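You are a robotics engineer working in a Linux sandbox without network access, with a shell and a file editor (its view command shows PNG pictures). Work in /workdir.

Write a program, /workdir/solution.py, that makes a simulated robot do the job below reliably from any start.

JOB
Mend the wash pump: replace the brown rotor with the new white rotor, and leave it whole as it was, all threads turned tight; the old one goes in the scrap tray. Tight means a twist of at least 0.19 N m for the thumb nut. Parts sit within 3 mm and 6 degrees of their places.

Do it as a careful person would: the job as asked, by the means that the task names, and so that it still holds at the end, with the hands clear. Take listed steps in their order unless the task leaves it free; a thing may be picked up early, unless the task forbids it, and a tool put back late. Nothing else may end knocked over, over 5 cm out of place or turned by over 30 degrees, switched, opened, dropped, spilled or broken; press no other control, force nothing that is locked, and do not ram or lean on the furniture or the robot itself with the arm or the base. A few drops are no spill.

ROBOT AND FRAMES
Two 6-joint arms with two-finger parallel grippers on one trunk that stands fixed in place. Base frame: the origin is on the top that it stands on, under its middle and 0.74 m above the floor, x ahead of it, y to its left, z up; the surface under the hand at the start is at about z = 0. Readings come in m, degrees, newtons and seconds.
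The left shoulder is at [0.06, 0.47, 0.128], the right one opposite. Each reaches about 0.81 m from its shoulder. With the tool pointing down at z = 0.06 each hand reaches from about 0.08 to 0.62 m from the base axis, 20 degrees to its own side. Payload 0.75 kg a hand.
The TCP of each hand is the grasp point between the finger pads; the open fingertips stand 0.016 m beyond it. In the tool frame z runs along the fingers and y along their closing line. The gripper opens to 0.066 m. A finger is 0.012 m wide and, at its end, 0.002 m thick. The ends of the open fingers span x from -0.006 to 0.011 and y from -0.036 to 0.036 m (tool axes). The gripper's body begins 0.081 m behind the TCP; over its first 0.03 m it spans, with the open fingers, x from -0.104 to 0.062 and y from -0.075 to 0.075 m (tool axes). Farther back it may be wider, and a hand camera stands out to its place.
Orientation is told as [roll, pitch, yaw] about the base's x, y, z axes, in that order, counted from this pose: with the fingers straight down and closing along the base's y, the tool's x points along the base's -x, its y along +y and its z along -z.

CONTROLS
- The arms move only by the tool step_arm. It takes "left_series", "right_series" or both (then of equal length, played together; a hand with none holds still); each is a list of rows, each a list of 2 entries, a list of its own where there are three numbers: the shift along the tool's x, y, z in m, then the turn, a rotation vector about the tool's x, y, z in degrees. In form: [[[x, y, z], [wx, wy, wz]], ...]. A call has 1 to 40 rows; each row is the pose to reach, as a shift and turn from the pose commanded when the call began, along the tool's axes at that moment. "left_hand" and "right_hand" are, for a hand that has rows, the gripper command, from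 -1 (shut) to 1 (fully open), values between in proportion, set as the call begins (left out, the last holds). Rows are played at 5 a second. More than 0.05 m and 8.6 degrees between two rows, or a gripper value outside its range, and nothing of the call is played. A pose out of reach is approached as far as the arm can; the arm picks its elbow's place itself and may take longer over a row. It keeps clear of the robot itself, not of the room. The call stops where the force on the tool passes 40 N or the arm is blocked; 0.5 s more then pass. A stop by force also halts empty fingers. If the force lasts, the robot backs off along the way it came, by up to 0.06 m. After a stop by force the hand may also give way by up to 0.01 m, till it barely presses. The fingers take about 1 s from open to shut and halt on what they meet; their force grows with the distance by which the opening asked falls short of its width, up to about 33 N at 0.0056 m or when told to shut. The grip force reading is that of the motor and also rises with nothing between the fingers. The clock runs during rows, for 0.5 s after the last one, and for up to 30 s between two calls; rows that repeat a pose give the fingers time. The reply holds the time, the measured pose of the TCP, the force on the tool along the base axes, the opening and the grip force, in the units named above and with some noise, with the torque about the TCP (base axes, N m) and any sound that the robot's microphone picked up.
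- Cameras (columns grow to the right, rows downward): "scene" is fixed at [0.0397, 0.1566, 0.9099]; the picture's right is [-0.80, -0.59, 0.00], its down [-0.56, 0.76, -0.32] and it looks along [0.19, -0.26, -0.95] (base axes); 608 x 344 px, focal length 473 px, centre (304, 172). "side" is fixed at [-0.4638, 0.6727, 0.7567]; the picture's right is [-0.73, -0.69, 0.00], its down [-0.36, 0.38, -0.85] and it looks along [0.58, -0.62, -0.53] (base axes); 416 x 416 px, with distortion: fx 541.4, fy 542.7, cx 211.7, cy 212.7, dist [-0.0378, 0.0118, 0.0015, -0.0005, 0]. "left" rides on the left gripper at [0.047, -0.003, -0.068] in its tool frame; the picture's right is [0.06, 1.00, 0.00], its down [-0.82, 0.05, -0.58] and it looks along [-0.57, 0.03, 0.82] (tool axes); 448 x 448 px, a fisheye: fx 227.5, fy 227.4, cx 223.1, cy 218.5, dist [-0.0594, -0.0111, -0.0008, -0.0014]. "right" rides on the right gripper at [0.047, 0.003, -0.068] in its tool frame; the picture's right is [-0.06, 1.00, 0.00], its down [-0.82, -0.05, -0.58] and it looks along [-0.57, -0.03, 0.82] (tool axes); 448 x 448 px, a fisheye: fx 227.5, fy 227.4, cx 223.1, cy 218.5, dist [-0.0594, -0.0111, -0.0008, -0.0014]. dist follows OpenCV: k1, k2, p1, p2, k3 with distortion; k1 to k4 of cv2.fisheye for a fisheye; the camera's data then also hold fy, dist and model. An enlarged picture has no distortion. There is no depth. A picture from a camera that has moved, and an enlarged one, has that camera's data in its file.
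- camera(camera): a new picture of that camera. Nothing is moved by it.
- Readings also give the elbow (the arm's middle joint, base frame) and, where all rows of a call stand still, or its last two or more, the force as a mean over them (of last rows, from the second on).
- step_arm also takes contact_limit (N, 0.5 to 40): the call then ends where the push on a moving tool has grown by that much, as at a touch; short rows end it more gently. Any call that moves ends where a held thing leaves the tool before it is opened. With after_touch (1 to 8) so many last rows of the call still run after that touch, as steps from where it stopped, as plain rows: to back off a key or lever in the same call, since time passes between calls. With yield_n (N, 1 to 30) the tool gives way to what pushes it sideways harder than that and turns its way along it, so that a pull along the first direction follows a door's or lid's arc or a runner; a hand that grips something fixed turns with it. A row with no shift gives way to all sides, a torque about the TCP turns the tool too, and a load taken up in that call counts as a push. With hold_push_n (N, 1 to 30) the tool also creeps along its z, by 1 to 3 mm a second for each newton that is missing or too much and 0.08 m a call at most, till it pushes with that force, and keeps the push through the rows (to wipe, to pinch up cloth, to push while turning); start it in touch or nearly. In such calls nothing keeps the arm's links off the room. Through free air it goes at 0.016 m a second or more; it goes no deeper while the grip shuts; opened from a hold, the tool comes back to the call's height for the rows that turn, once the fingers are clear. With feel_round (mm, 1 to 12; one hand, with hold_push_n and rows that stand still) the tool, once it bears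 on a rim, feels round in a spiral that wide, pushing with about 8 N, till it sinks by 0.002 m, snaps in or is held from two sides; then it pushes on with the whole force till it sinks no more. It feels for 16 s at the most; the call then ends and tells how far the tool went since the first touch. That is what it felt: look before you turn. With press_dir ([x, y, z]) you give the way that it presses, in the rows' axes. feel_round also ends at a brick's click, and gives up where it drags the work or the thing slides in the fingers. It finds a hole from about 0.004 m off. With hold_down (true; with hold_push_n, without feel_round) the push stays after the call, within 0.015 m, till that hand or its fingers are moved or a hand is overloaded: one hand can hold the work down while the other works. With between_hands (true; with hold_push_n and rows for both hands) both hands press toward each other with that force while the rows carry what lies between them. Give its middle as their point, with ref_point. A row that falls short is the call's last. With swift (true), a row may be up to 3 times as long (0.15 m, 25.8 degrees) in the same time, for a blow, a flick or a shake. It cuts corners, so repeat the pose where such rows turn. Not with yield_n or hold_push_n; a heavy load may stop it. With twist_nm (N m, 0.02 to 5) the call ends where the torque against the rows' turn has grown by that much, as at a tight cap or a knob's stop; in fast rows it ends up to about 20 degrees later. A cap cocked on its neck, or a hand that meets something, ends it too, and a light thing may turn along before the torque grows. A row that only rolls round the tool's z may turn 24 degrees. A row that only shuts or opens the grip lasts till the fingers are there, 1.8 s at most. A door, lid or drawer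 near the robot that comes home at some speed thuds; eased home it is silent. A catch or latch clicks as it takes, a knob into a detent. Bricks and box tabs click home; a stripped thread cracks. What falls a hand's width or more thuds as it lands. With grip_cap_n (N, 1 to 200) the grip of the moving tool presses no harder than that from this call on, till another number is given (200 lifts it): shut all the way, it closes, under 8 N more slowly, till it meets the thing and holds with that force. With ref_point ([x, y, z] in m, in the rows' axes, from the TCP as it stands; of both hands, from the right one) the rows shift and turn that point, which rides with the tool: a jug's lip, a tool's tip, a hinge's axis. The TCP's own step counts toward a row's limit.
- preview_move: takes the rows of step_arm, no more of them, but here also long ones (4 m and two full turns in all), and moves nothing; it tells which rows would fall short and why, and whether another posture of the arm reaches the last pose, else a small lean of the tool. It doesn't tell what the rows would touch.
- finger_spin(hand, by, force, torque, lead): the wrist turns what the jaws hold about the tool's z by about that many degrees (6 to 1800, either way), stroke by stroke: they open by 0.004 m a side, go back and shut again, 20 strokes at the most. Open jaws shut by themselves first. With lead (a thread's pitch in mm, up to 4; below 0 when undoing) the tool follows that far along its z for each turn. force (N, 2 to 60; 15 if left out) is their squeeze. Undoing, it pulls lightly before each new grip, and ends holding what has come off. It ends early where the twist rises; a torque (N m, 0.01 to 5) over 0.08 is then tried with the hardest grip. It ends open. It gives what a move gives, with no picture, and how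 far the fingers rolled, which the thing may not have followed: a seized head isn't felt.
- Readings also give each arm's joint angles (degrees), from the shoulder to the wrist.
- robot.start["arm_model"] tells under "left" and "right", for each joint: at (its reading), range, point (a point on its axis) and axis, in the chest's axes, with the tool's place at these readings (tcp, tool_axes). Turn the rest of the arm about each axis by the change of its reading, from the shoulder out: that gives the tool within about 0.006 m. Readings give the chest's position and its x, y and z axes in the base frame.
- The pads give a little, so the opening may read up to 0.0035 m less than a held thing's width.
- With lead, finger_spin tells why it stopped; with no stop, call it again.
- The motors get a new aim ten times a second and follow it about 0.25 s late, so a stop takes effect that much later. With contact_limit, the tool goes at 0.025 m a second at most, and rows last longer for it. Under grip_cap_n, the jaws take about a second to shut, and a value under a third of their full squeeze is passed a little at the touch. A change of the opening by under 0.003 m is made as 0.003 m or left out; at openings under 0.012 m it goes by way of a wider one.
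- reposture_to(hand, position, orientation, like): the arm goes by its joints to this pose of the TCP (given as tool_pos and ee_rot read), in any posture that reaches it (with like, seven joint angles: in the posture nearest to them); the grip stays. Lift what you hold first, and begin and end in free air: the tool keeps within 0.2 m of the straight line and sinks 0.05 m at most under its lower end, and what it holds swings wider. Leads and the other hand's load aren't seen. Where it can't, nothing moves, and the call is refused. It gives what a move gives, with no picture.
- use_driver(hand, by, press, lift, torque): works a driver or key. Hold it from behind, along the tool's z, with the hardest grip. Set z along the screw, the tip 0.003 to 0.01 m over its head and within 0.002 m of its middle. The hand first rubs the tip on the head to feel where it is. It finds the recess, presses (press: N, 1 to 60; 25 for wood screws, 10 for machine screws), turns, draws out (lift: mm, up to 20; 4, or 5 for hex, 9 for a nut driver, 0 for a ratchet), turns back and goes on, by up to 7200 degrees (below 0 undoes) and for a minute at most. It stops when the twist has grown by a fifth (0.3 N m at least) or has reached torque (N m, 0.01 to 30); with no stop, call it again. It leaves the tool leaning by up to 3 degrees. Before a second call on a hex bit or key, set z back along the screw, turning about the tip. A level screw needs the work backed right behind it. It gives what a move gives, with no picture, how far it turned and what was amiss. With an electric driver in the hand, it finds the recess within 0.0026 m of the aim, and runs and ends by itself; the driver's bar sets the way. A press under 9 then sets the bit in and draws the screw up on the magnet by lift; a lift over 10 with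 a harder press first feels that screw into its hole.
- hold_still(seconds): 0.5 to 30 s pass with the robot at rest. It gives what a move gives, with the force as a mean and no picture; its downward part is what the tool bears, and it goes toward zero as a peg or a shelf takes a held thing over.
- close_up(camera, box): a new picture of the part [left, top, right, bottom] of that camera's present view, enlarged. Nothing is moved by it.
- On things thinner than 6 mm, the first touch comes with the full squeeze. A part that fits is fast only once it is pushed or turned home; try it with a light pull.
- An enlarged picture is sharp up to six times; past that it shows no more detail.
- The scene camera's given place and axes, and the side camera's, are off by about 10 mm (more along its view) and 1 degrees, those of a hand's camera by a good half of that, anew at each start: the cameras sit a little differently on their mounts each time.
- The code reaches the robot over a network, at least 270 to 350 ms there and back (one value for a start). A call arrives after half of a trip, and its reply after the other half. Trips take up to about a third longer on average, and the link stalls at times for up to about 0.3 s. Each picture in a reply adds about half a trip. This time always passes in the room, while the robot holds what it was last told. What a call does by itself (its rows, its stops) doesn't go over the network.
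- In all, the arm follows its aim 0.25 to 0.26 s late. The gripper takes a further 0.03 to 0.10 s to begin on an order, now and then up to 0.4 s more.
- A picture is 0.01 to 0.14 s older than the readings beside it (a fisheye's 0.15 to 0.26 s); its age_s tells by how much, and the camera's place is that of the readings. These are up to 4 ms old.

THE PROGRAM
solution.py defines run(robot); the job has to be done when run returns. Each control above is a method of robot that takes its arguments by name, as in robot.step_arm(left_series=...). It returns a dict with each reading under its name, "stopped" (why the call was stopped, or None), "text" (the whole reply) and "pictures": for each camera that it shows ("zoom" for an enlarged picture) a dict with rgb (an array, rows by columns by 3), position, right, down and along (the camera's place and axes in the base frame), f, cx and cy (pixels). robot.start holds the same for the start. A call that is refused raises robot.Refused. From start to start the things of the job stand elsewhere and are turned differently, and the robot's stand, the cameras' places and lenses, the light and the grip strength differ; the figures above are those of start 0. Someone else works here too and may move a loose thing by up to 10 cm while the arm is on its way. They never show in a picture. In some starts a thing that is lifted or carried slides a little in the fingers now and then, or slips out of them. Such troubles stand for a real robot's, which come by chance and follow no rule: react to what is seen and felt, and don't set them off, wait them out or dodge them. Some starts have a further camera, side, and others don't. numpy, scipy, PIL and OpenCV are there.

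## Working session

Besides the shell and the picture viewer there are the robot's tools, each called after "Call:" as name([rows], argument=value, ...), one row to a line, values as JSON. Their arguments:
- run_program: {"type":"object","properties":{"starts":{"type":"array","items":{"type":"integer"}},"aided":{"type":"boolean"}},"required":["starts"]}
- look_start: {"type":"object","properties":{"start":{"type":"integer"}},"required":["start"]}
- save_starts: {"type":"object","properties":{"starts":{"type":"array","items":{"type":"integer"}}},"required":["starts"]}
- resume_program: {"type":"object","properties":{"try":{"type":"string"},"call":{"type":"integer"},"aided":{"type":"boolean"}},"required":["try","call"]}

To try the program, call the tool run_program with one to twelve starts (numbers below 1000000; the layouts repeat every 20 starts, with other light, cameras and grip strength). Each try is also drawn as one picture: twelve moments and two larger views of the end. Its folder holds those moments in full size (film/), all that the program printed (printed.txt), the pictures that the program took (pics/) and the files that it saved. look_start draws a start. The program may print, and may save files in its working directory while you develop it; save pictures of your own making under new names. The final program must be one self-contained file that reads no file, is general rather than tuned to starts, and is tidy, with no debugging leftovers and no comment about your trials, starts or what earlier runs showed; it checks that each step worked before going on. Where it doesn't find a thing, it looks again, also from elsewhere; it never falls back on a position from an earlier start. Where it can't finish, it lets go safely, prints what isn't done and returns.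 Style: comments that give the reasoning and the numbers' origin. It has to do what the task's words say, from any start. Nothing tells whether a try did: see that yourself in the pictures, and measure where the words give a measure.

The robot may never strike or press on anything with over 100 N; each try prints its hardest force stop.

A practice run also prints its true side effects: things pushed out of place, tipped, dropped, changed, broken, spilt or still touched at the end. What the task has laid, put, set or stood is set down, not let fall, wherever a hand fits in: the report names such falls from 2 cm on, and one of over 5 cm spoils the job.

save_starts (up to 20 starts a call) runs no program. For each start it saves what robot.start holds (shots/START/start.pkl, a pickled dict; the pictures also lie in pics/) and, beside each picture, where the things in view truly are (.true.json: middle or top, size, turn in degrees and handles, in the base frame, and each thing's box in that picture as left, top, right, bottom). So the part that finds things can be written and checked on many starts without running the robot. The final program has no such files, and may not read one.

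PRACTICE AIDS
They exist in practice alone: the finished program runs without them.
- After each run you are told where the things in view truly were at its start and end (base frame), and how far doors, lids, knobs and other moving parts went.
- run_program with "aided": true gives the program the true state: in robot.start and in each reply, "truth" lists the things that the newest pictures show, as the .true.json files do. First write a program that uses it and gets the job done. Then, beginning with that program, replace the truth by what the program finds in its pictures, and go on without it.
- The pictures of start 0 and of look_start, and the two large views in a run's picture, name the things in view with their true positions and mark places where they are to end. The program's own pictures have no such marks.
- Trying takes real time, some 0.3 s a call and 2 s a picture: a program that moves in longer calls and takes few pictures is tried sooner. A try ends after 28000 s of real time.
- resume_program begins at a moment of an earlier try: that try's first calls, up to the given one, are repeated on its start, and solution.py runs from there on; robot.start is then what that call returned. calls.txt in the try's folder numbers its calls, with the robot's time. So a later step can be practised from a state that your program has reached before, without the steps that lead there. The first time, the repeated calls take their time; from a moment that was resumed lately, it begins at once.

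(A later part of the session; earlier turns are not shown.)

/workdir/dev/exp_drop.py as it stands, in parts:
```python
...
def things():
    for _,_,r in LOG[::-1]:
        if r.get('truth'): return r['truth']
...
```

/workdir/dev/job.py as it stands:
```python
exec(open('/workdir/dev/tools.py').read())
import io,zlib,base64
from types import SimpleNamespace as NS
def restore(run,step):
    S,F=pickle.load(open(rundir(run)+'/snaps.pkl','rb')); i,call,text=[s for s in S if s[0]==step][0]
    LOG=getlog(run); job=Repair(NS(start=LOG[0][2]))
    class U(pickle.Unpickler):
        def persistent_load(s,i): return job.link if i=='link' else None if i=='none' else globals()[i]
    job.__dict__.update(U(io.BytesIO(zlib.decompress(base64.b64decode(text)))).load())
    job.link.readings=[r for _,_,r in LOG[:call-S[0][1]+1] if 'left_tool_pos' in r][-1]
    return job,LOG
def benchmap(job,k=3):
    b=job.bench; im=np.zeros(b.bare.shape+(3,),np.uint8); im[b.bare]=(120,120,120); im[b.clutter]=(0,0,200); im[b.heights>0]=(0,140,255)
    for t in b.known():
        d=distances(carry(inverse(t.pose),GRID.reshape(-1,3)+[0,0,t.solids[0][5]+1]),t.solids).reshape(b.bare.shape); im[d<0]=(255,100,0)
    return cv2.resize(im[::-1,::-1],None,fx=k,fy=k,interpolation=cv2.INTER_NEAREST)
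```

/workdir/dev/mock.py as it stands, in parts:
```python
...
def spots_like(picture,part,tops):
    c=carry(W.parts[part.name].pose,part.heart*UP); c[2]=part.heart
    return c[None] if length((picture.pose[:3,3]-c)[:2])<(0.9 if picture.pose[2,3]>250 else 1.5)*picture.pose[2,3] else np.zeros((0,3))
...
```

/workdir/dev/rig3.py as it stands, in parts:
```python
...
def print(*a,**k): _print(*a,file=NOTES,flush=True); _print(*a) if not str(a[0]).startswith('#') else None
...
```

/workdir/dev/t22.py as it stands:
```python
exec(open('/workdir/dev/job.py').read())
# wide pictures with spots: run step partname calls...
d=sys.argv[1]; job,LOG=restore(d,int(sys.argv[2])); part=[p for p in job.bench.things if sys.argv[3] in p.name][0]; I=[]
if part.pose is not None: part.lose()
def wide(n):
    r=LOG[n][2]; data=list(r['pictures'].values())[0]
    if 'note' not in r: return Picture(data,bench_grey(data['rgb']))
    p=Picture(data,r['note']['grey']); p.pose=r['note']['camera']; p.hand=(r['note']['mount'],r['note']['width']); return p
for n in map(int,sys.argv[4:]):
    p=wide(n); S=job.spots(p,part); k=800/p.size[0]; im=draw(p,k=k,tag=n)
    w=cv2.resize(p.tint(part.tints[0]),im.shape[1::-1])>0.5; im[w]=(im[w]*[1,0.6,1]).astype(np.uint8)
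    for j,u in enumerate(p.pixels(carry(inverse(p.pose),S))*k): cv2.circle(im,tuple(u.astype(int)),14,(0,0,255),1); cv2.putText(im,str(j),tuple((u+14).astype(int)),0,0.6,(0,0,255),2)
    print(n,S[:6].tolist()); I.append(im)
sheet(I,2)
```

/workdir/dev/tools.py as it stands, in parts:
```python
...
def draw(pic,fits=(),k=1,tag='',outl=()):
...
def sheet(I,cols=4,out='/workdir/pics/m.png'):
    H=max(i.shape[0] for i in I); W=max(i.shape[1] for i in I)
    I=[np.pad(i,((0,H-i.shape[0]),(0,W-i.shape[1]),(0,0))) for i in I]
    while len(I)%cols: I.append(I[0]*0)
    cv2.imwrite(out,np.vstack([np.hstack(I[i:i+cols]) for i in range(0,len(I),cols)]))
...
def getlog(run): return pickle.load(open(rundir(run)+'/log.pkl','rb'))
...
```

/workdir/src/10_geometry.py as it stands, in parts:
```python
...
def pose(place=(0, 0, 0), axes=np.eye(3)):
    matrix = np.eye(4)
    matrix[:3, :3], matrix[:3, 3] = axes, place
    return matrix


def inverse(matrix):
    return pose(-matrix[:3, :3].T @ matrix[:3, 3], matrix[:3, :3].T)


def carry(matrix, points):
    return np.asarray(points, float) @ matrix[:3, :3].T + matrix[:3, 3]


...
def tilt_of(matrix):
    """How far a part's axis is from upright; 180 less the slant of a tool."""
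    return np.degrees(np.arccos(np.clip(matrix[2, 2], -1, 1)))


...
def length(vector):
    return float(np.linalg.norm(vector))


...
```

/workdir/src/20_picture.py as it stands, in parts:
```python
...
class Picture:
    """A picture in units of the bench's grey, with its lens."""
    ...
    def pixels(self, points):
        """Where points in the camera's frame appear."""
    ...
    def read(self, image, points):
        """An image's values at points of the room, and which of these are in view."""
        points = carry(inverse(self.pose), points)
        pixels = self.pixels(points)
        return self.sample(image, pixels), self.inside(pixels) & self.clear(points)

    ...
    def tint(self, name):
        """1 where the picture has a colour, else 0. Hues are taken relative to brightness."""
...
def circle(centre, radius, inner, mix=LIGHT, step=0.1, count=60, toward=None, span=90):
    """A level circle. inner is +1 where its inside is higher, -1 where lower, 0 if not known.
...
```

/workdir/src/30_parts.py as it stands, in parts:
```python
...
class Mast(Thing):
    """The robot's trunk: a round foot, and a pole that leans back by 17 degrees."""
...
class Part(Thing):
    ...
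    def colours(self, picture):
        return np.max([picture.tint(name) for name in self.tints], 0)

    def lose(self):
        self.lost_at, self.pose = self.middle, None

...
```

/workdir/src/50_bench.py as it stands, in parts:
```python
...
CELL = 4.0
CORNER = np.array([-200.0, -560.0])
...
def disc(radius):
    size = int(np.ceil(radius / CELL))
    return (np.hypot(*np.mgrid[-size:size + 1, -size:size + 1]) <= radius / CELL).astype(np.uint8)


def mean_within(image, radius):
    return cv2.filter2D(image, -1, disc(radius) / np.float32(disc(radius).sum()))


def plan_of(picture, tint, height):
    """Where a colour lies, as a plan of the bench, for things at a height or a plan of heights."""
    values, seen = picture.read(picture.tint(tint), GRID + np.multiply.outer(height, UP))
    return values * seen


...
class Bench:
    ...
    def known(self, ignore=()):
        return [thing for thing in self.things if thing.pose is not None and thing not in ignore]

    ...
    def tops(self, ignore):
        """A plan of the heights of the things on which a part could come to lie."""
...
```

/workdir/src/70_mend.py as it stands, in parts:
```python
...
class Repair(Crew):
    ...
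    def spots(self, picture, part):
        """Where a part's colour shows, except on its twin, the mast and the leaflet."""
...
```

```bash
cd /workdir; cat > dev/t23.py <<'EOF'
exec(open('/workdir/dev/job.py').read())
# list wide pictures during searches
for d in sys.argv[1:]:
    LOG=getlog(d)
    print(d,[(n,k['camera']) for n,(name,k,r) in enumerate(LOG) if name=='camera' and n>270][:60])
    for n,(name,k,r) in enumerate(LOG):
        if name=='camera' and k['camera']=='scene':
            print(n,[(x['name'],np.rint(1000*np.array(x['centre'])).astype(int).tolist(),x.get('tilt')) for x in r.get('truth',[]) if 'centre' in x and 'rotor' in x['name']])
EOF
OMP_NUM_THREADS=1 python dev/t23.py /workdir/runs/018_start20 /workdir/runs/018_start21
```

```text
/workdir/runs/018_start20 [(279, 'left'), (280, 'left'), (282, 'left'), (289, 'left'), (293, 'left'), (296, 'scene'), (299, 'left'), (305, 'left'), (310, 'right'), (314, 'left'), (316, 'left'), (322, 'left'), (324, 'left'), (328, 'right'), (330, 'right'), (335, 'left'), (345, 'right'), (349, 'left'), (351, 'left'), (360, 'right'), (364, 'left'), (367, 'right'), (371, 'left'), (373, 'left'), (375, 'left'), (377, 'left'), (379, 'left'), (380, 'left'), (382, 'left'), (389, 'left'), (393, 'left'), (396, 'scene'), (399, 'left'), (402, 'left'), (407, 'right'), (411, 'left'), (413, 'left'), (416, 'left'), (418, 'left'), (422, 'right'), (424, 'right'), (429, 'left'), (434, 'right'), (438, 'left'), (440, 'left'), (450, 'right'), (454, 'left'), (457, 'right'), (461, 'left'), (463, 'left'), (465, 'left'), (467, 'left'), (469, 'left'), (470, 'left'), (472, 'left'), (474, 'left'), (477, 'left'), (480, 'scene'), (483, 'left'), (489, 'left')]
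3 [('white rotor', [290, 130, 23], 0), ('brown rotor', [170, 30, 55], 0)]
4 [('white rotor', [290, 130, 23], 0), ('brown rotor', [170, 30, 55], 0)]
240 [('white rotor', [290, 130, 23], 0), ('brown rotor', [292, -466, 208], 2)]
296 [('white rotor', [277, 99, 14], 76), ('brown rotor', [278, -156, 27], 0)]
396 [('white rotor', [277, 99, 14], 76), ('brown rotor', [278, -156, 27], 0)]
480 [('white rotor', [277, 99, 14], 76), ('brown rotor', [278, -156, 27], 0)]
548 [('white rotor', [277, 99, 14], 76), ('brown rotor', [278, -156, 27], 0)]
/workdir/runs/018_start21 [(289, 'left'), (309, 'right'), (312, 'scene'), (325, 'right'), (327, 'right'), (328, 'right'), (332, 'right'), (333, 'right'), (338, 'left'), (342, 'scene'), (345, 'left'), (353, 'left'), (386, 'left'), (387, 'left'), (389, 'left'), (396, 'left'), (398, 'left'), (401, 'scene'), (404, 'left'), (412, 'right'), (417, 'left'), (419, 'left'), (428, 'right'), (433, 'left'), (437, 'right'), (439, 'right'), (442, 'right'), (446, 'left'), (449, 'left'), (456, 'left'), (463, 'left'), (465, 'left'), (468, 'right'), (471, 'left'), (473, 'left'), (475, 'left'), (485, 'left'), (486, 'left'), (488, 'left'), (495, 'left'), (497, 'left'), (500, 'scene'), (504, 'right'), (506, 'right'), (511, 'left'), (513, 'left'), (519, 'right'), (524, 'left'), (528, 'right'), (530, 'right'), (532, 'right'), (536, 'left'), (539, 'left'), (542, 'left'), (544, 'left'), (547, 'right'), (550, 'left'), (552, 'left'), (554, 'left'), (564, 'left')]
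3 [('white rotor', [155, -100, 23], 0), ('brown rotor', [220, 30, 55], 0)]
4 [('white rotor', [155, -100, 23], 0), ('brown rotor', [220, 30, 55], 0)]
312 [('white rotor', [126, 3, 14], 77), ('brown rotor', [304, -472, 209], 2)]
342 [('white rotor', [126, 3, 14], 77), ('brown rotor', [332, -171, 27], 0)]
401 [('white rotor', [179, -76, 14], 77), ('brown rotor', [332, -171, 27], 0)]
500 [('white rotor', [179, -76, 14], 77), ('brown rotor', [332, -171, 27], 0)]
579 [('white rotor', [179, -76, 14], 77), ('brown rotor', [332, -171, 27], 0)]
```

```bash
cd /workdir; OMP_NUM_THREADS=1 python dev/t22.py /workdir/runs/018_start20 8 white 279 293 296 314; cp pics/m.png pics/m1.png;  OMP_NUM_THREADS=1 python dev/t22.py /workdir/runs/018_start21 8 white 386 401 417 428
```

```text
279 [[128.0, 104.0, 46.0], [176.0, 52.0, 102.0], [40.0, 96.0, 38.0], [-24.0, -60.0, 38.0]]
293 []
296 [[288.0, 108.0, 38.0], [140.0, 44.0, 98.0], [-48.0, -60.0, 38.0]]
314 [[164.0, 72.0, 98.0], [288.0, 112.0, 38.0], [52.0, 172.0, 38.0], [-4.0, 96.0, 38.0], [-24.0, -68.0, 38.0]]
386 [[224.0, 8.0, 98.0], [192.0, -80.0, 38.0], [120.0, 216.0, 94.0], [80.0, 164.0, 38.0], [120.0, 276.0, 38.0]]
401 [[208.0, 36.0, 98.0], [188.0, -84.0, 38.0], [-8.0, 536.0, 38.0]]
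417 [[4.0, -76.0, 38.0], [220.0, 72.0, 98.0], [104.0, 212.0, 70.0], [-8.0, 76.0, 38.0]]
428 [[72.0, 200.0, 38.0], [-52.0, 0.0, 38.0]]
```

View /workdir/pics/m1.png

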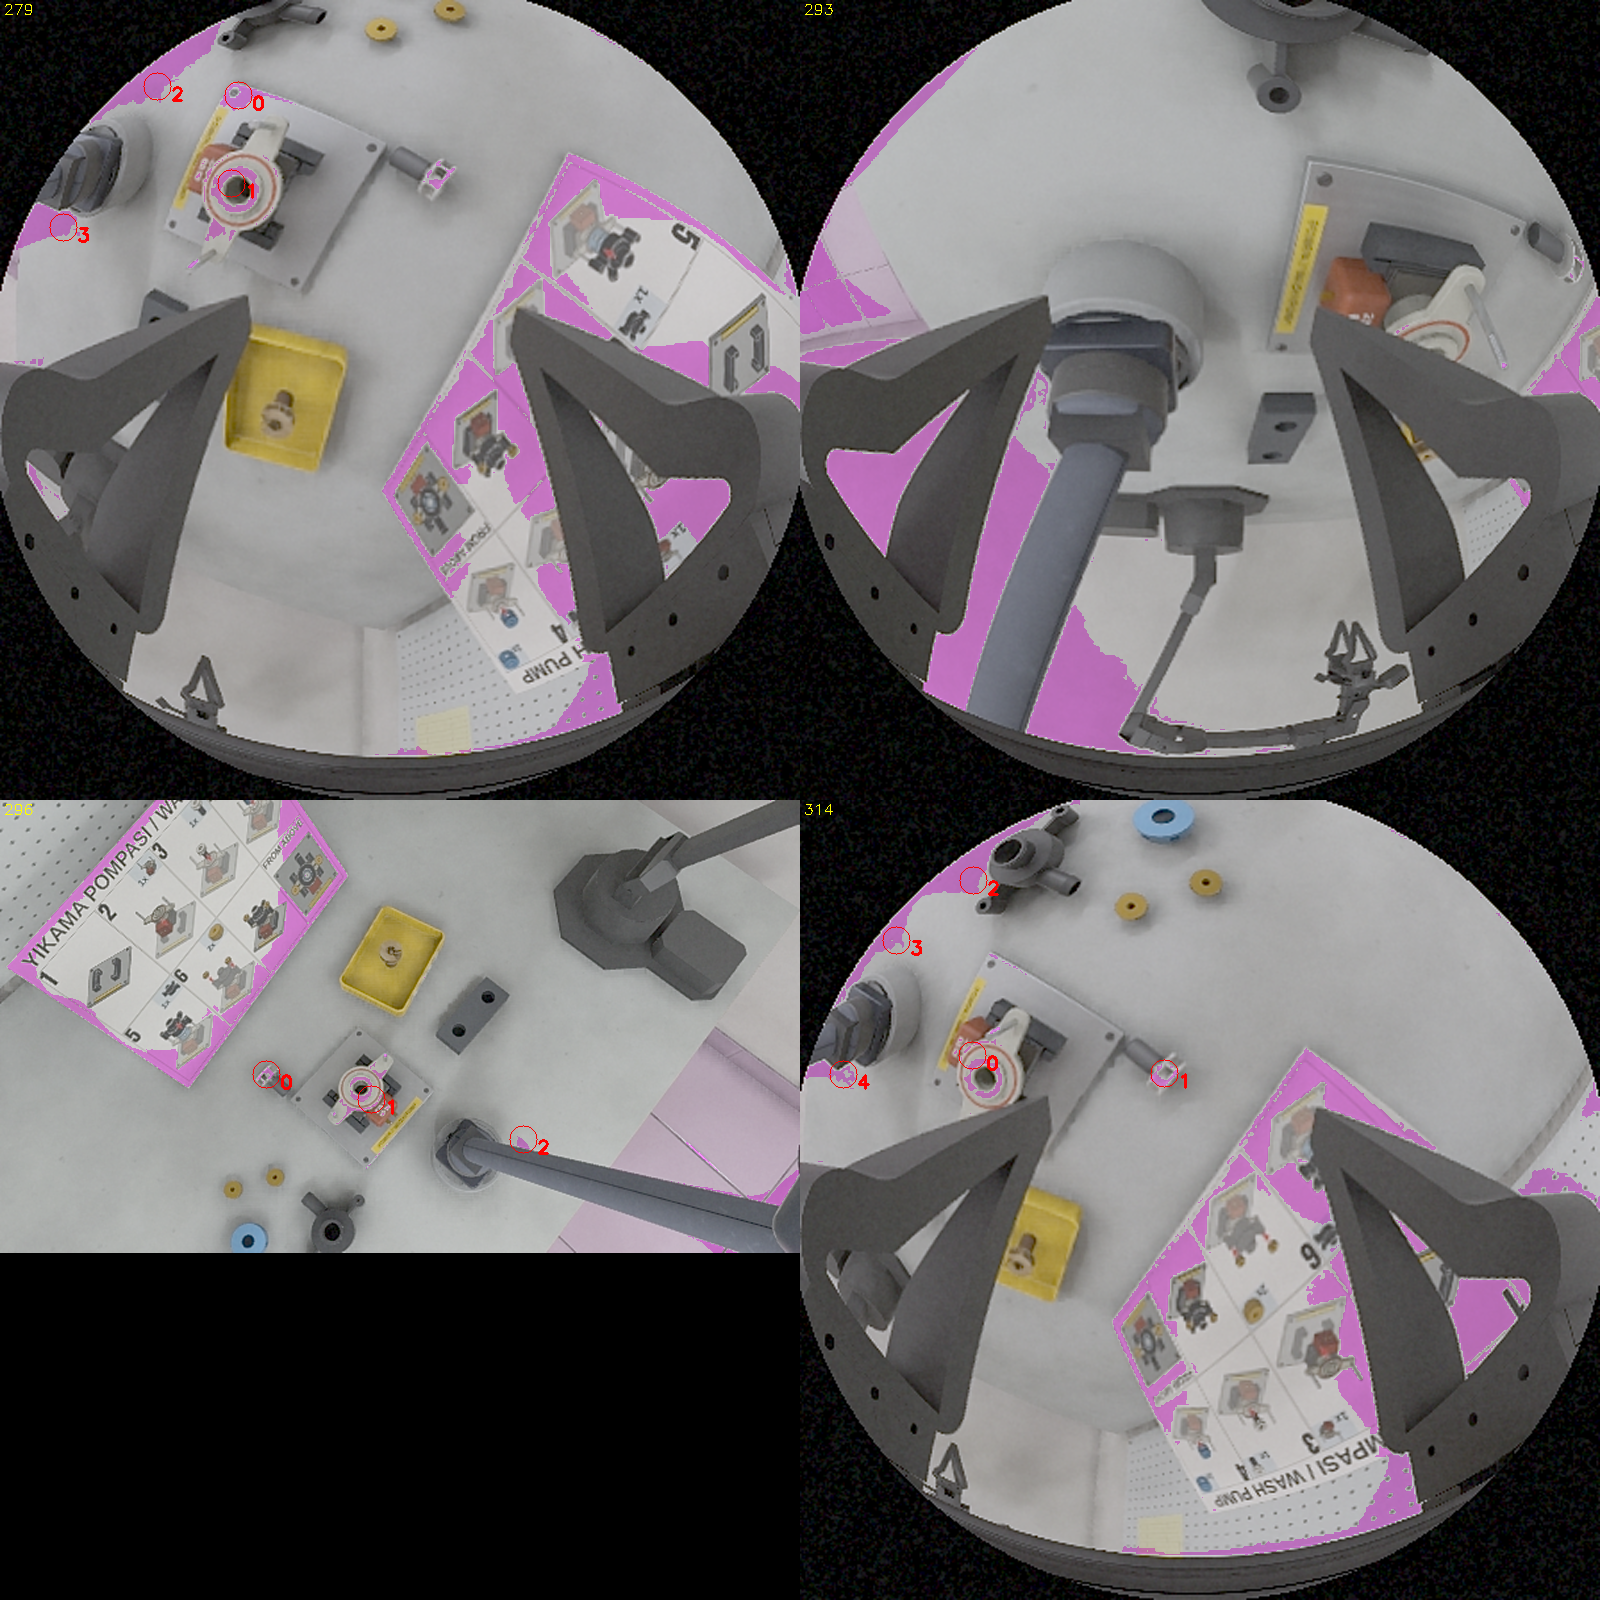

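View /workdir/pics/m.png

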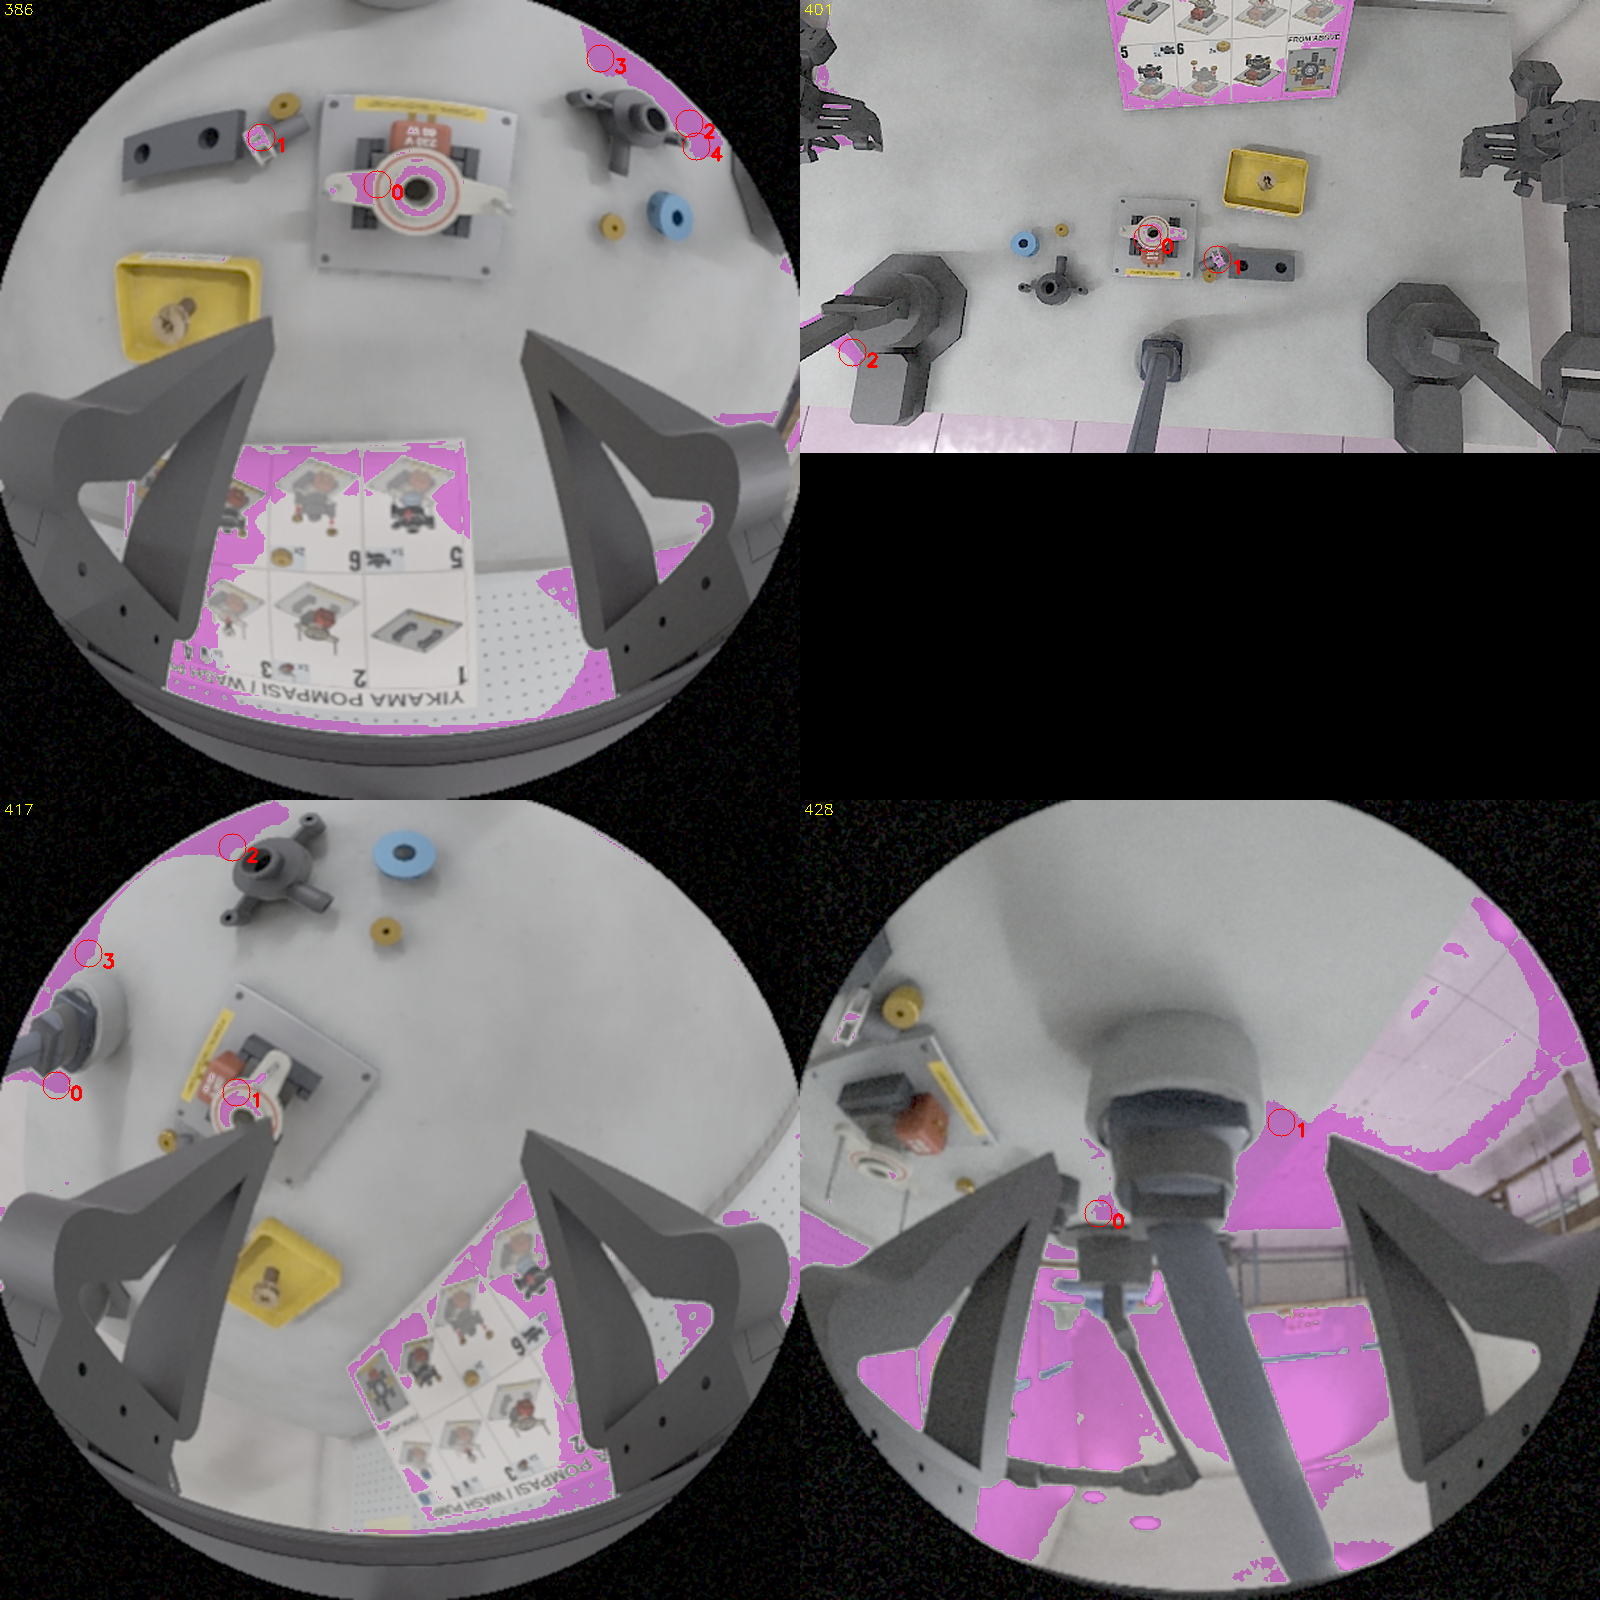

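```bash
cd /workdir; cat > dev/t24.py <<'EOF'
exec(open('/workdir/dev/job.py').read())
# wide hand pictures taken near the true white rotor
I=[]
for d,step,lo in (('/workdir/runs/018_start20',8,275),('/workdir/runs/018_start21',8,329)):
    job,LOG=restore(d,step); part=job.new_rotor; part.lose(); job.mast=Mast('mast',job.mast.pose); job.bench.things[2]=job.mast
    true=None
    for n,(name,k,r) in enumerate(LOG):
        for x in r.get('truth',[]):
            if x['name']=='white rotor' and 'centre' in x: true=1000*np.array(x['centre'])
        if n>lo and name=='camera' and 'note' in r:
            data=list(r['pictures'].values())[0]; p=Picture(data,r['note']['grey']); p.pose=r['note']['camera']; p.hand=(r['note']['mount'],r['note']['width'])
            if length((p.pose[:2,3]-true[:2]))<75 and p.pose[2,3]<260:
                S=job.spots(p,part); print(d[-2:],n,p.pose[:3,3],true,[ (s.tolist(),round(length((s-true)[:2]))) for s in S[:4]])
                kk=500/448; im=draw(p,k=kk,tag=n); w=cv2.resize(p.tint('white'),im.shape[1::-1])>0.5; im[w]=(im[w]*[1,0.6,1]).astype(np.uint8)
                for j,u in enumerate(p.pixels(carry(inverse(p.pose),S))*kk): cv2.circle(im,tuple(u.astype(int)),14,(0,0,255),1)
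                I.append(im)
sheet(I[:12],4)
EOF
OMP_NUM_THREADS=1 python dev/t24.py
```

```text
20 305 [270.38 137.85 204.35] [277.  99.  14.] [([188.0, 108.0, 46.0], 89), ([184.0, 60.0, 98.0], 101)]
20 402 [271.84 137.14 204.37] [277.  99.  14.] [([188.0, 108.0, 46.0], 89), ([184.0, 56.0, 98.0], 102)]
20 489 [273.15 137.02 204.16] [277.  99.  14.] [([192.0, 108.0, 46.0], 85), ([184.0, 60.0, 98.0], 101)]
20 556 [272.84 135.72 204.08] [277.  99.  14.] [([192.0, 108.0, 46.0], 85), ([184.0, 60.0, 98.0], 101)]
21 345 [ 96.84  24.6  202.87] [126.   3.  14.] [([192.0, 32.0, 82.0], 72), ([132.0, 20.0, 38.0], 18), ([260.0, 32.0, 46.0], 137), ([120.0, -48.0, 38.0], 51)]
21 353 [130.52  42.68 183.94] [126.   3.  14.] [([200.0, 36.0, 98.0], 81), ([136.0, 24.0, 38.0], 23), ([124.0, -44.0, 38.0], 47), ([260.0, 28.0, 46.0], 136)]
21 412 [ 178.6  -116.79  201.87] [179. -76.  14.] [([168.0, -40.0, 46.0], 38), ([188.0, 20.0, 82.0], 96), ([192.0, -92.0, 38.0], 21), ([48.0, -108.0, 38.0], 135)]
21 439 [164.1  -64.03 208.28] [179. -76.  14.] [([192.0, -84.0, 38.0], 15), ([32.0, 68.0, 38.0], 206)]
21 504 [212.01 -40.41 258.66] [179. -76.  14.] [([180.0, 64.0, 46.0], 140), ([192.0, -84.0, 38.0], 15), ([-24.0, 64.0, 38.0], 247)]
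21 506 [ 179.16 -118.77  202.4 ] [179. -76.  14.] [([168.0, -40.0, 46.0], 38), ([192.0, -92.0, 38.0], 21), ([44.0, -108.0, 38.0], 139)]
21 530 [162.39 -66.14 205.59] [179. -76.  14.] [([192.0, -88.0, 38.0], 18), ([32.0, 68.0, 38.0], 206)]
21 583 [213.1  -39.2  255.78] [179. -76.  14.] [([180.0, 60.0, 46.0], 136), ([224.0, 16.0, 102.0], 102), ([192.0, -84.0, 38.0], 15), ([-24.0, 64.0, 38.0], 247)]
21 585 [ 178.77 -118.58  202.45] [179. -76.  14.] [([168.0, -40.0, 46.0], 38), ([192.0, -92.0, 38.0], 21), ([36.0, -100.0, 38.0], 145)]
21 612 [164.07 -66.03 205.98] [179. -76.  14.] [([188.0, -88.0, 38.0], 15), ([36.0, 68.0, 38.0], 203)]
```

View /workdir/pics/m.png

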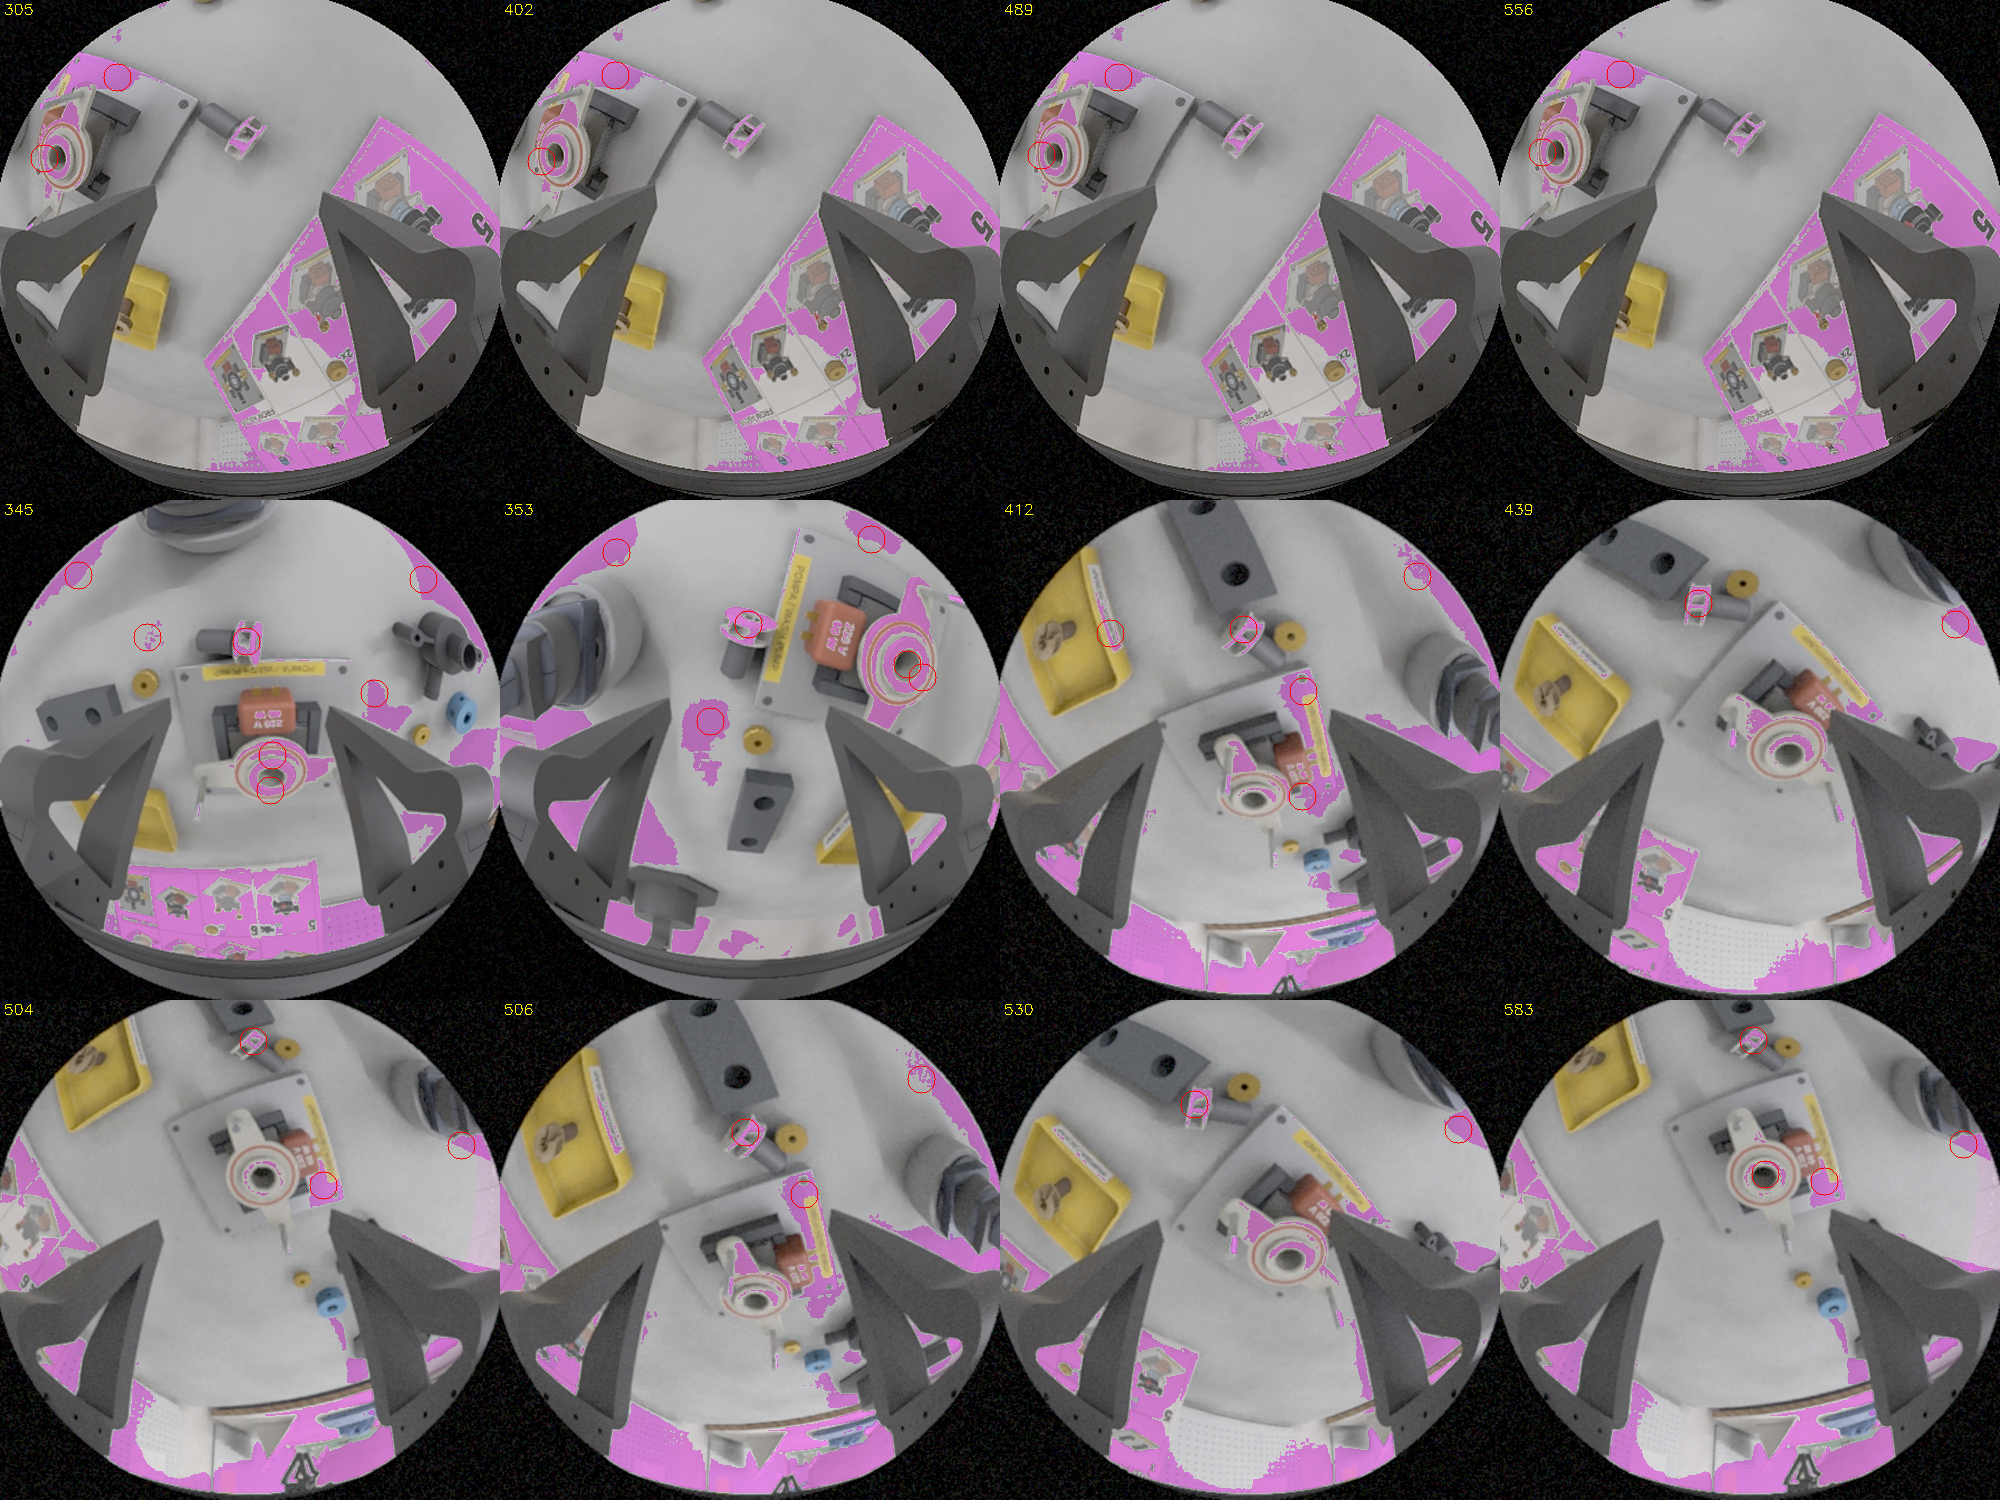

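```bash
cd /workdir; cat > dev/t25.py <<'EOF'
exec(open('/workdir/dev/job.py').read())
def hp(LOG,n):
    r=LOG[n][2]; data=list(r['pictures'].values())[0]; p=Picture(data,r['note']['grey']); p.pose=r['note']['camera']; p.hand=(r['note']['mount'],r['note']['width']); return p
job,LOG=restore('/workdir/runs/018_start20',8); part=job.new_rotor; part.lose()
p=hp(LOG,305); tops=job.bench.tops((job.mast,job.leaflet))
print(spots_like(p,part,tops), job.leaflet.pose[:3,3], [(t.name,t.pose[:3,3]) for t in job.bench.known()])
heights=tops+38; plan=plan_of(p,'white',heights); i,j=np.rint((np.array([288,108])-CORNER)/CELL).astype(int)
print((plan[i-7:i+8,j-7:j+8]*9).astype(int))
inner = mean_within(cv2.morphologyEx(plan, cv2.MORPH_CLOSE, disc(17 / 2)), 0.8 * 17); print(inner[i-3:i+4,j-3:j+4])
job,LOG=restore('/workdir/runs/018_start21',8); I=[]
for n in (440,531,613,346,354):
    p=hp(LOG,n); I.append(draw(p,k=1,tag=n)); im=I[-1].copy(); w=job.new_rotor.colours(p)>0.5; im[w]=(im[w]*[1,0.6,1]).astype(np.uint8); I.append(im)
    print(n,[(round(f['share'],2),round(tilt_of(f['pose']))) for f in LOG[n][2]['note']['fits']])
sheet(I,4)
EOF
OMP_NUM_THREADS=1 python dev/t25.py
```

```text
[[ 188.  108.   46.]
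 [ 368.  176.   38.]
 [ 184.   60.   98.]
 [ 416.  196.   38.]
 [ 404.  -88.   38.]
 [ 500.  228.   38.]
 [ 552. -348.   38.]
 [ 640. -448.   38.]
 [ 484. -152.   38.]
 [ 472. -244.   38.]
 [ 604. -348.   38.]] [404. -12.   0.] [('plate', array([168.66,  38.6 ,   0.  ])), ('motor', array([168.28,  38.97,   0.02])), ('mast', array([-1.53,  9.22, -0.37])), ('leaflet', array([404., -12.,   0.])), ('first thumb nut', array([184.14, 204.7 ,  -0.3 ])), ('second thumb nut', array([217.39, 254.56,  -0.65])), ('housing', array([ 73.65, 205.58,   0.43])), ('diffuser ring', array([152.2 , 287.88,  -0.22])), ('brown rotor', array([ 274.11, -147.77,    5.19]))]
[[0 0 0 0 0 0 0 0 0 0 0 0 0 0 0]
 [0 0 0 0 0 0 0 0 0 0 0 0 0 0 0]
 [0 0 0 0 0 0 0 0 0 0 0 0 0 0 0]
 [0 0 0 0 0 0 0 0 0 0 0 0 0 0 0]
 [0 0 0 0 0 0 0 0 0 0 0 0 0 0 0]
 [0 0 0 0 0 0 0 0 0 0 0 0 0 0 0]
 [0 0 0 0 0 0 9 0 0 0 0 6 0 0 0]
 [0 0 0 0 0 0 9 0 0 0 0 0 0 0 0]
 [0 0 0 0 0 9 9 9 2 1 0 0 0 0 0]
 [0 0 0 0 0 0 0 0 0 0 0 0 0 0 0]
 [0 0 0 0 0 0 0 0 0 0 0 0 0 0 0]
 [0 0 0 0 0 0 0 0 0 0 0 0 0 0 0]
 [0 0 0 0 0 0 0 0 0 0 0 0 0 0 0]
 [0 0 0 0 0 0 0 0 0 0 0 0 0 0 0]
 [0 0 0 0 0 0 0 0 0 0 0 0 0 0 0]]
[[0.03 0.05 0.06 0.06 0.03 0.03 0.03]
 [0.08 0.11 0.14 0.12 0.13 0.07 0.03]
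 [0.11 0.14 0.15 0.16 0.15 0.13 0.05]
 [0.14 0.15 0.15 0.16 0.18 0.15 0.07]
 [0.14 0.15 0.15 0.16 0.16 0.13 0.07]
 [0.11 0.15 0.15 0.15 0.13 0.08 0.07]
 [0.05 0.11 0.12 0.13 0.07 0.05 0.02]]
440 [(0.07, 118), (0.2, 131), (0.12, 122), (0.26, 63), (0.13, 66), (0.15, 0), (0.24, 66), (0.15, 70), (0.14, 72), (0.1, 73), (0.25, 77), (0.13, 180)]Traceback (most recent call last):
  File "/workdir/dev/t25.py", line 12, in <module>
    p=hp(LOG,n); I.append(draw(p,k=1,tag=n)); im=I[-1].copy(); w=job.new_rotor.colours(p)>0.5; im[w]=(im[w]*[1,0.6,1]).astype(np.uint8); I.append(im)
  File "/workdir/dev/t25.py", line 3, in hp
    r=LOG[n][2]; data=list(r['pictures'].values())[0]; p=Picture(data,r['note']['grey']); p.pose=r['note']['camera']; p.hand=(r['note']['mount'],r['note']['width']); return p
                      ~~~~~~~~~~~~~~~~~~~~~~~~~~~~^^^
IndexError: list index out of range
```

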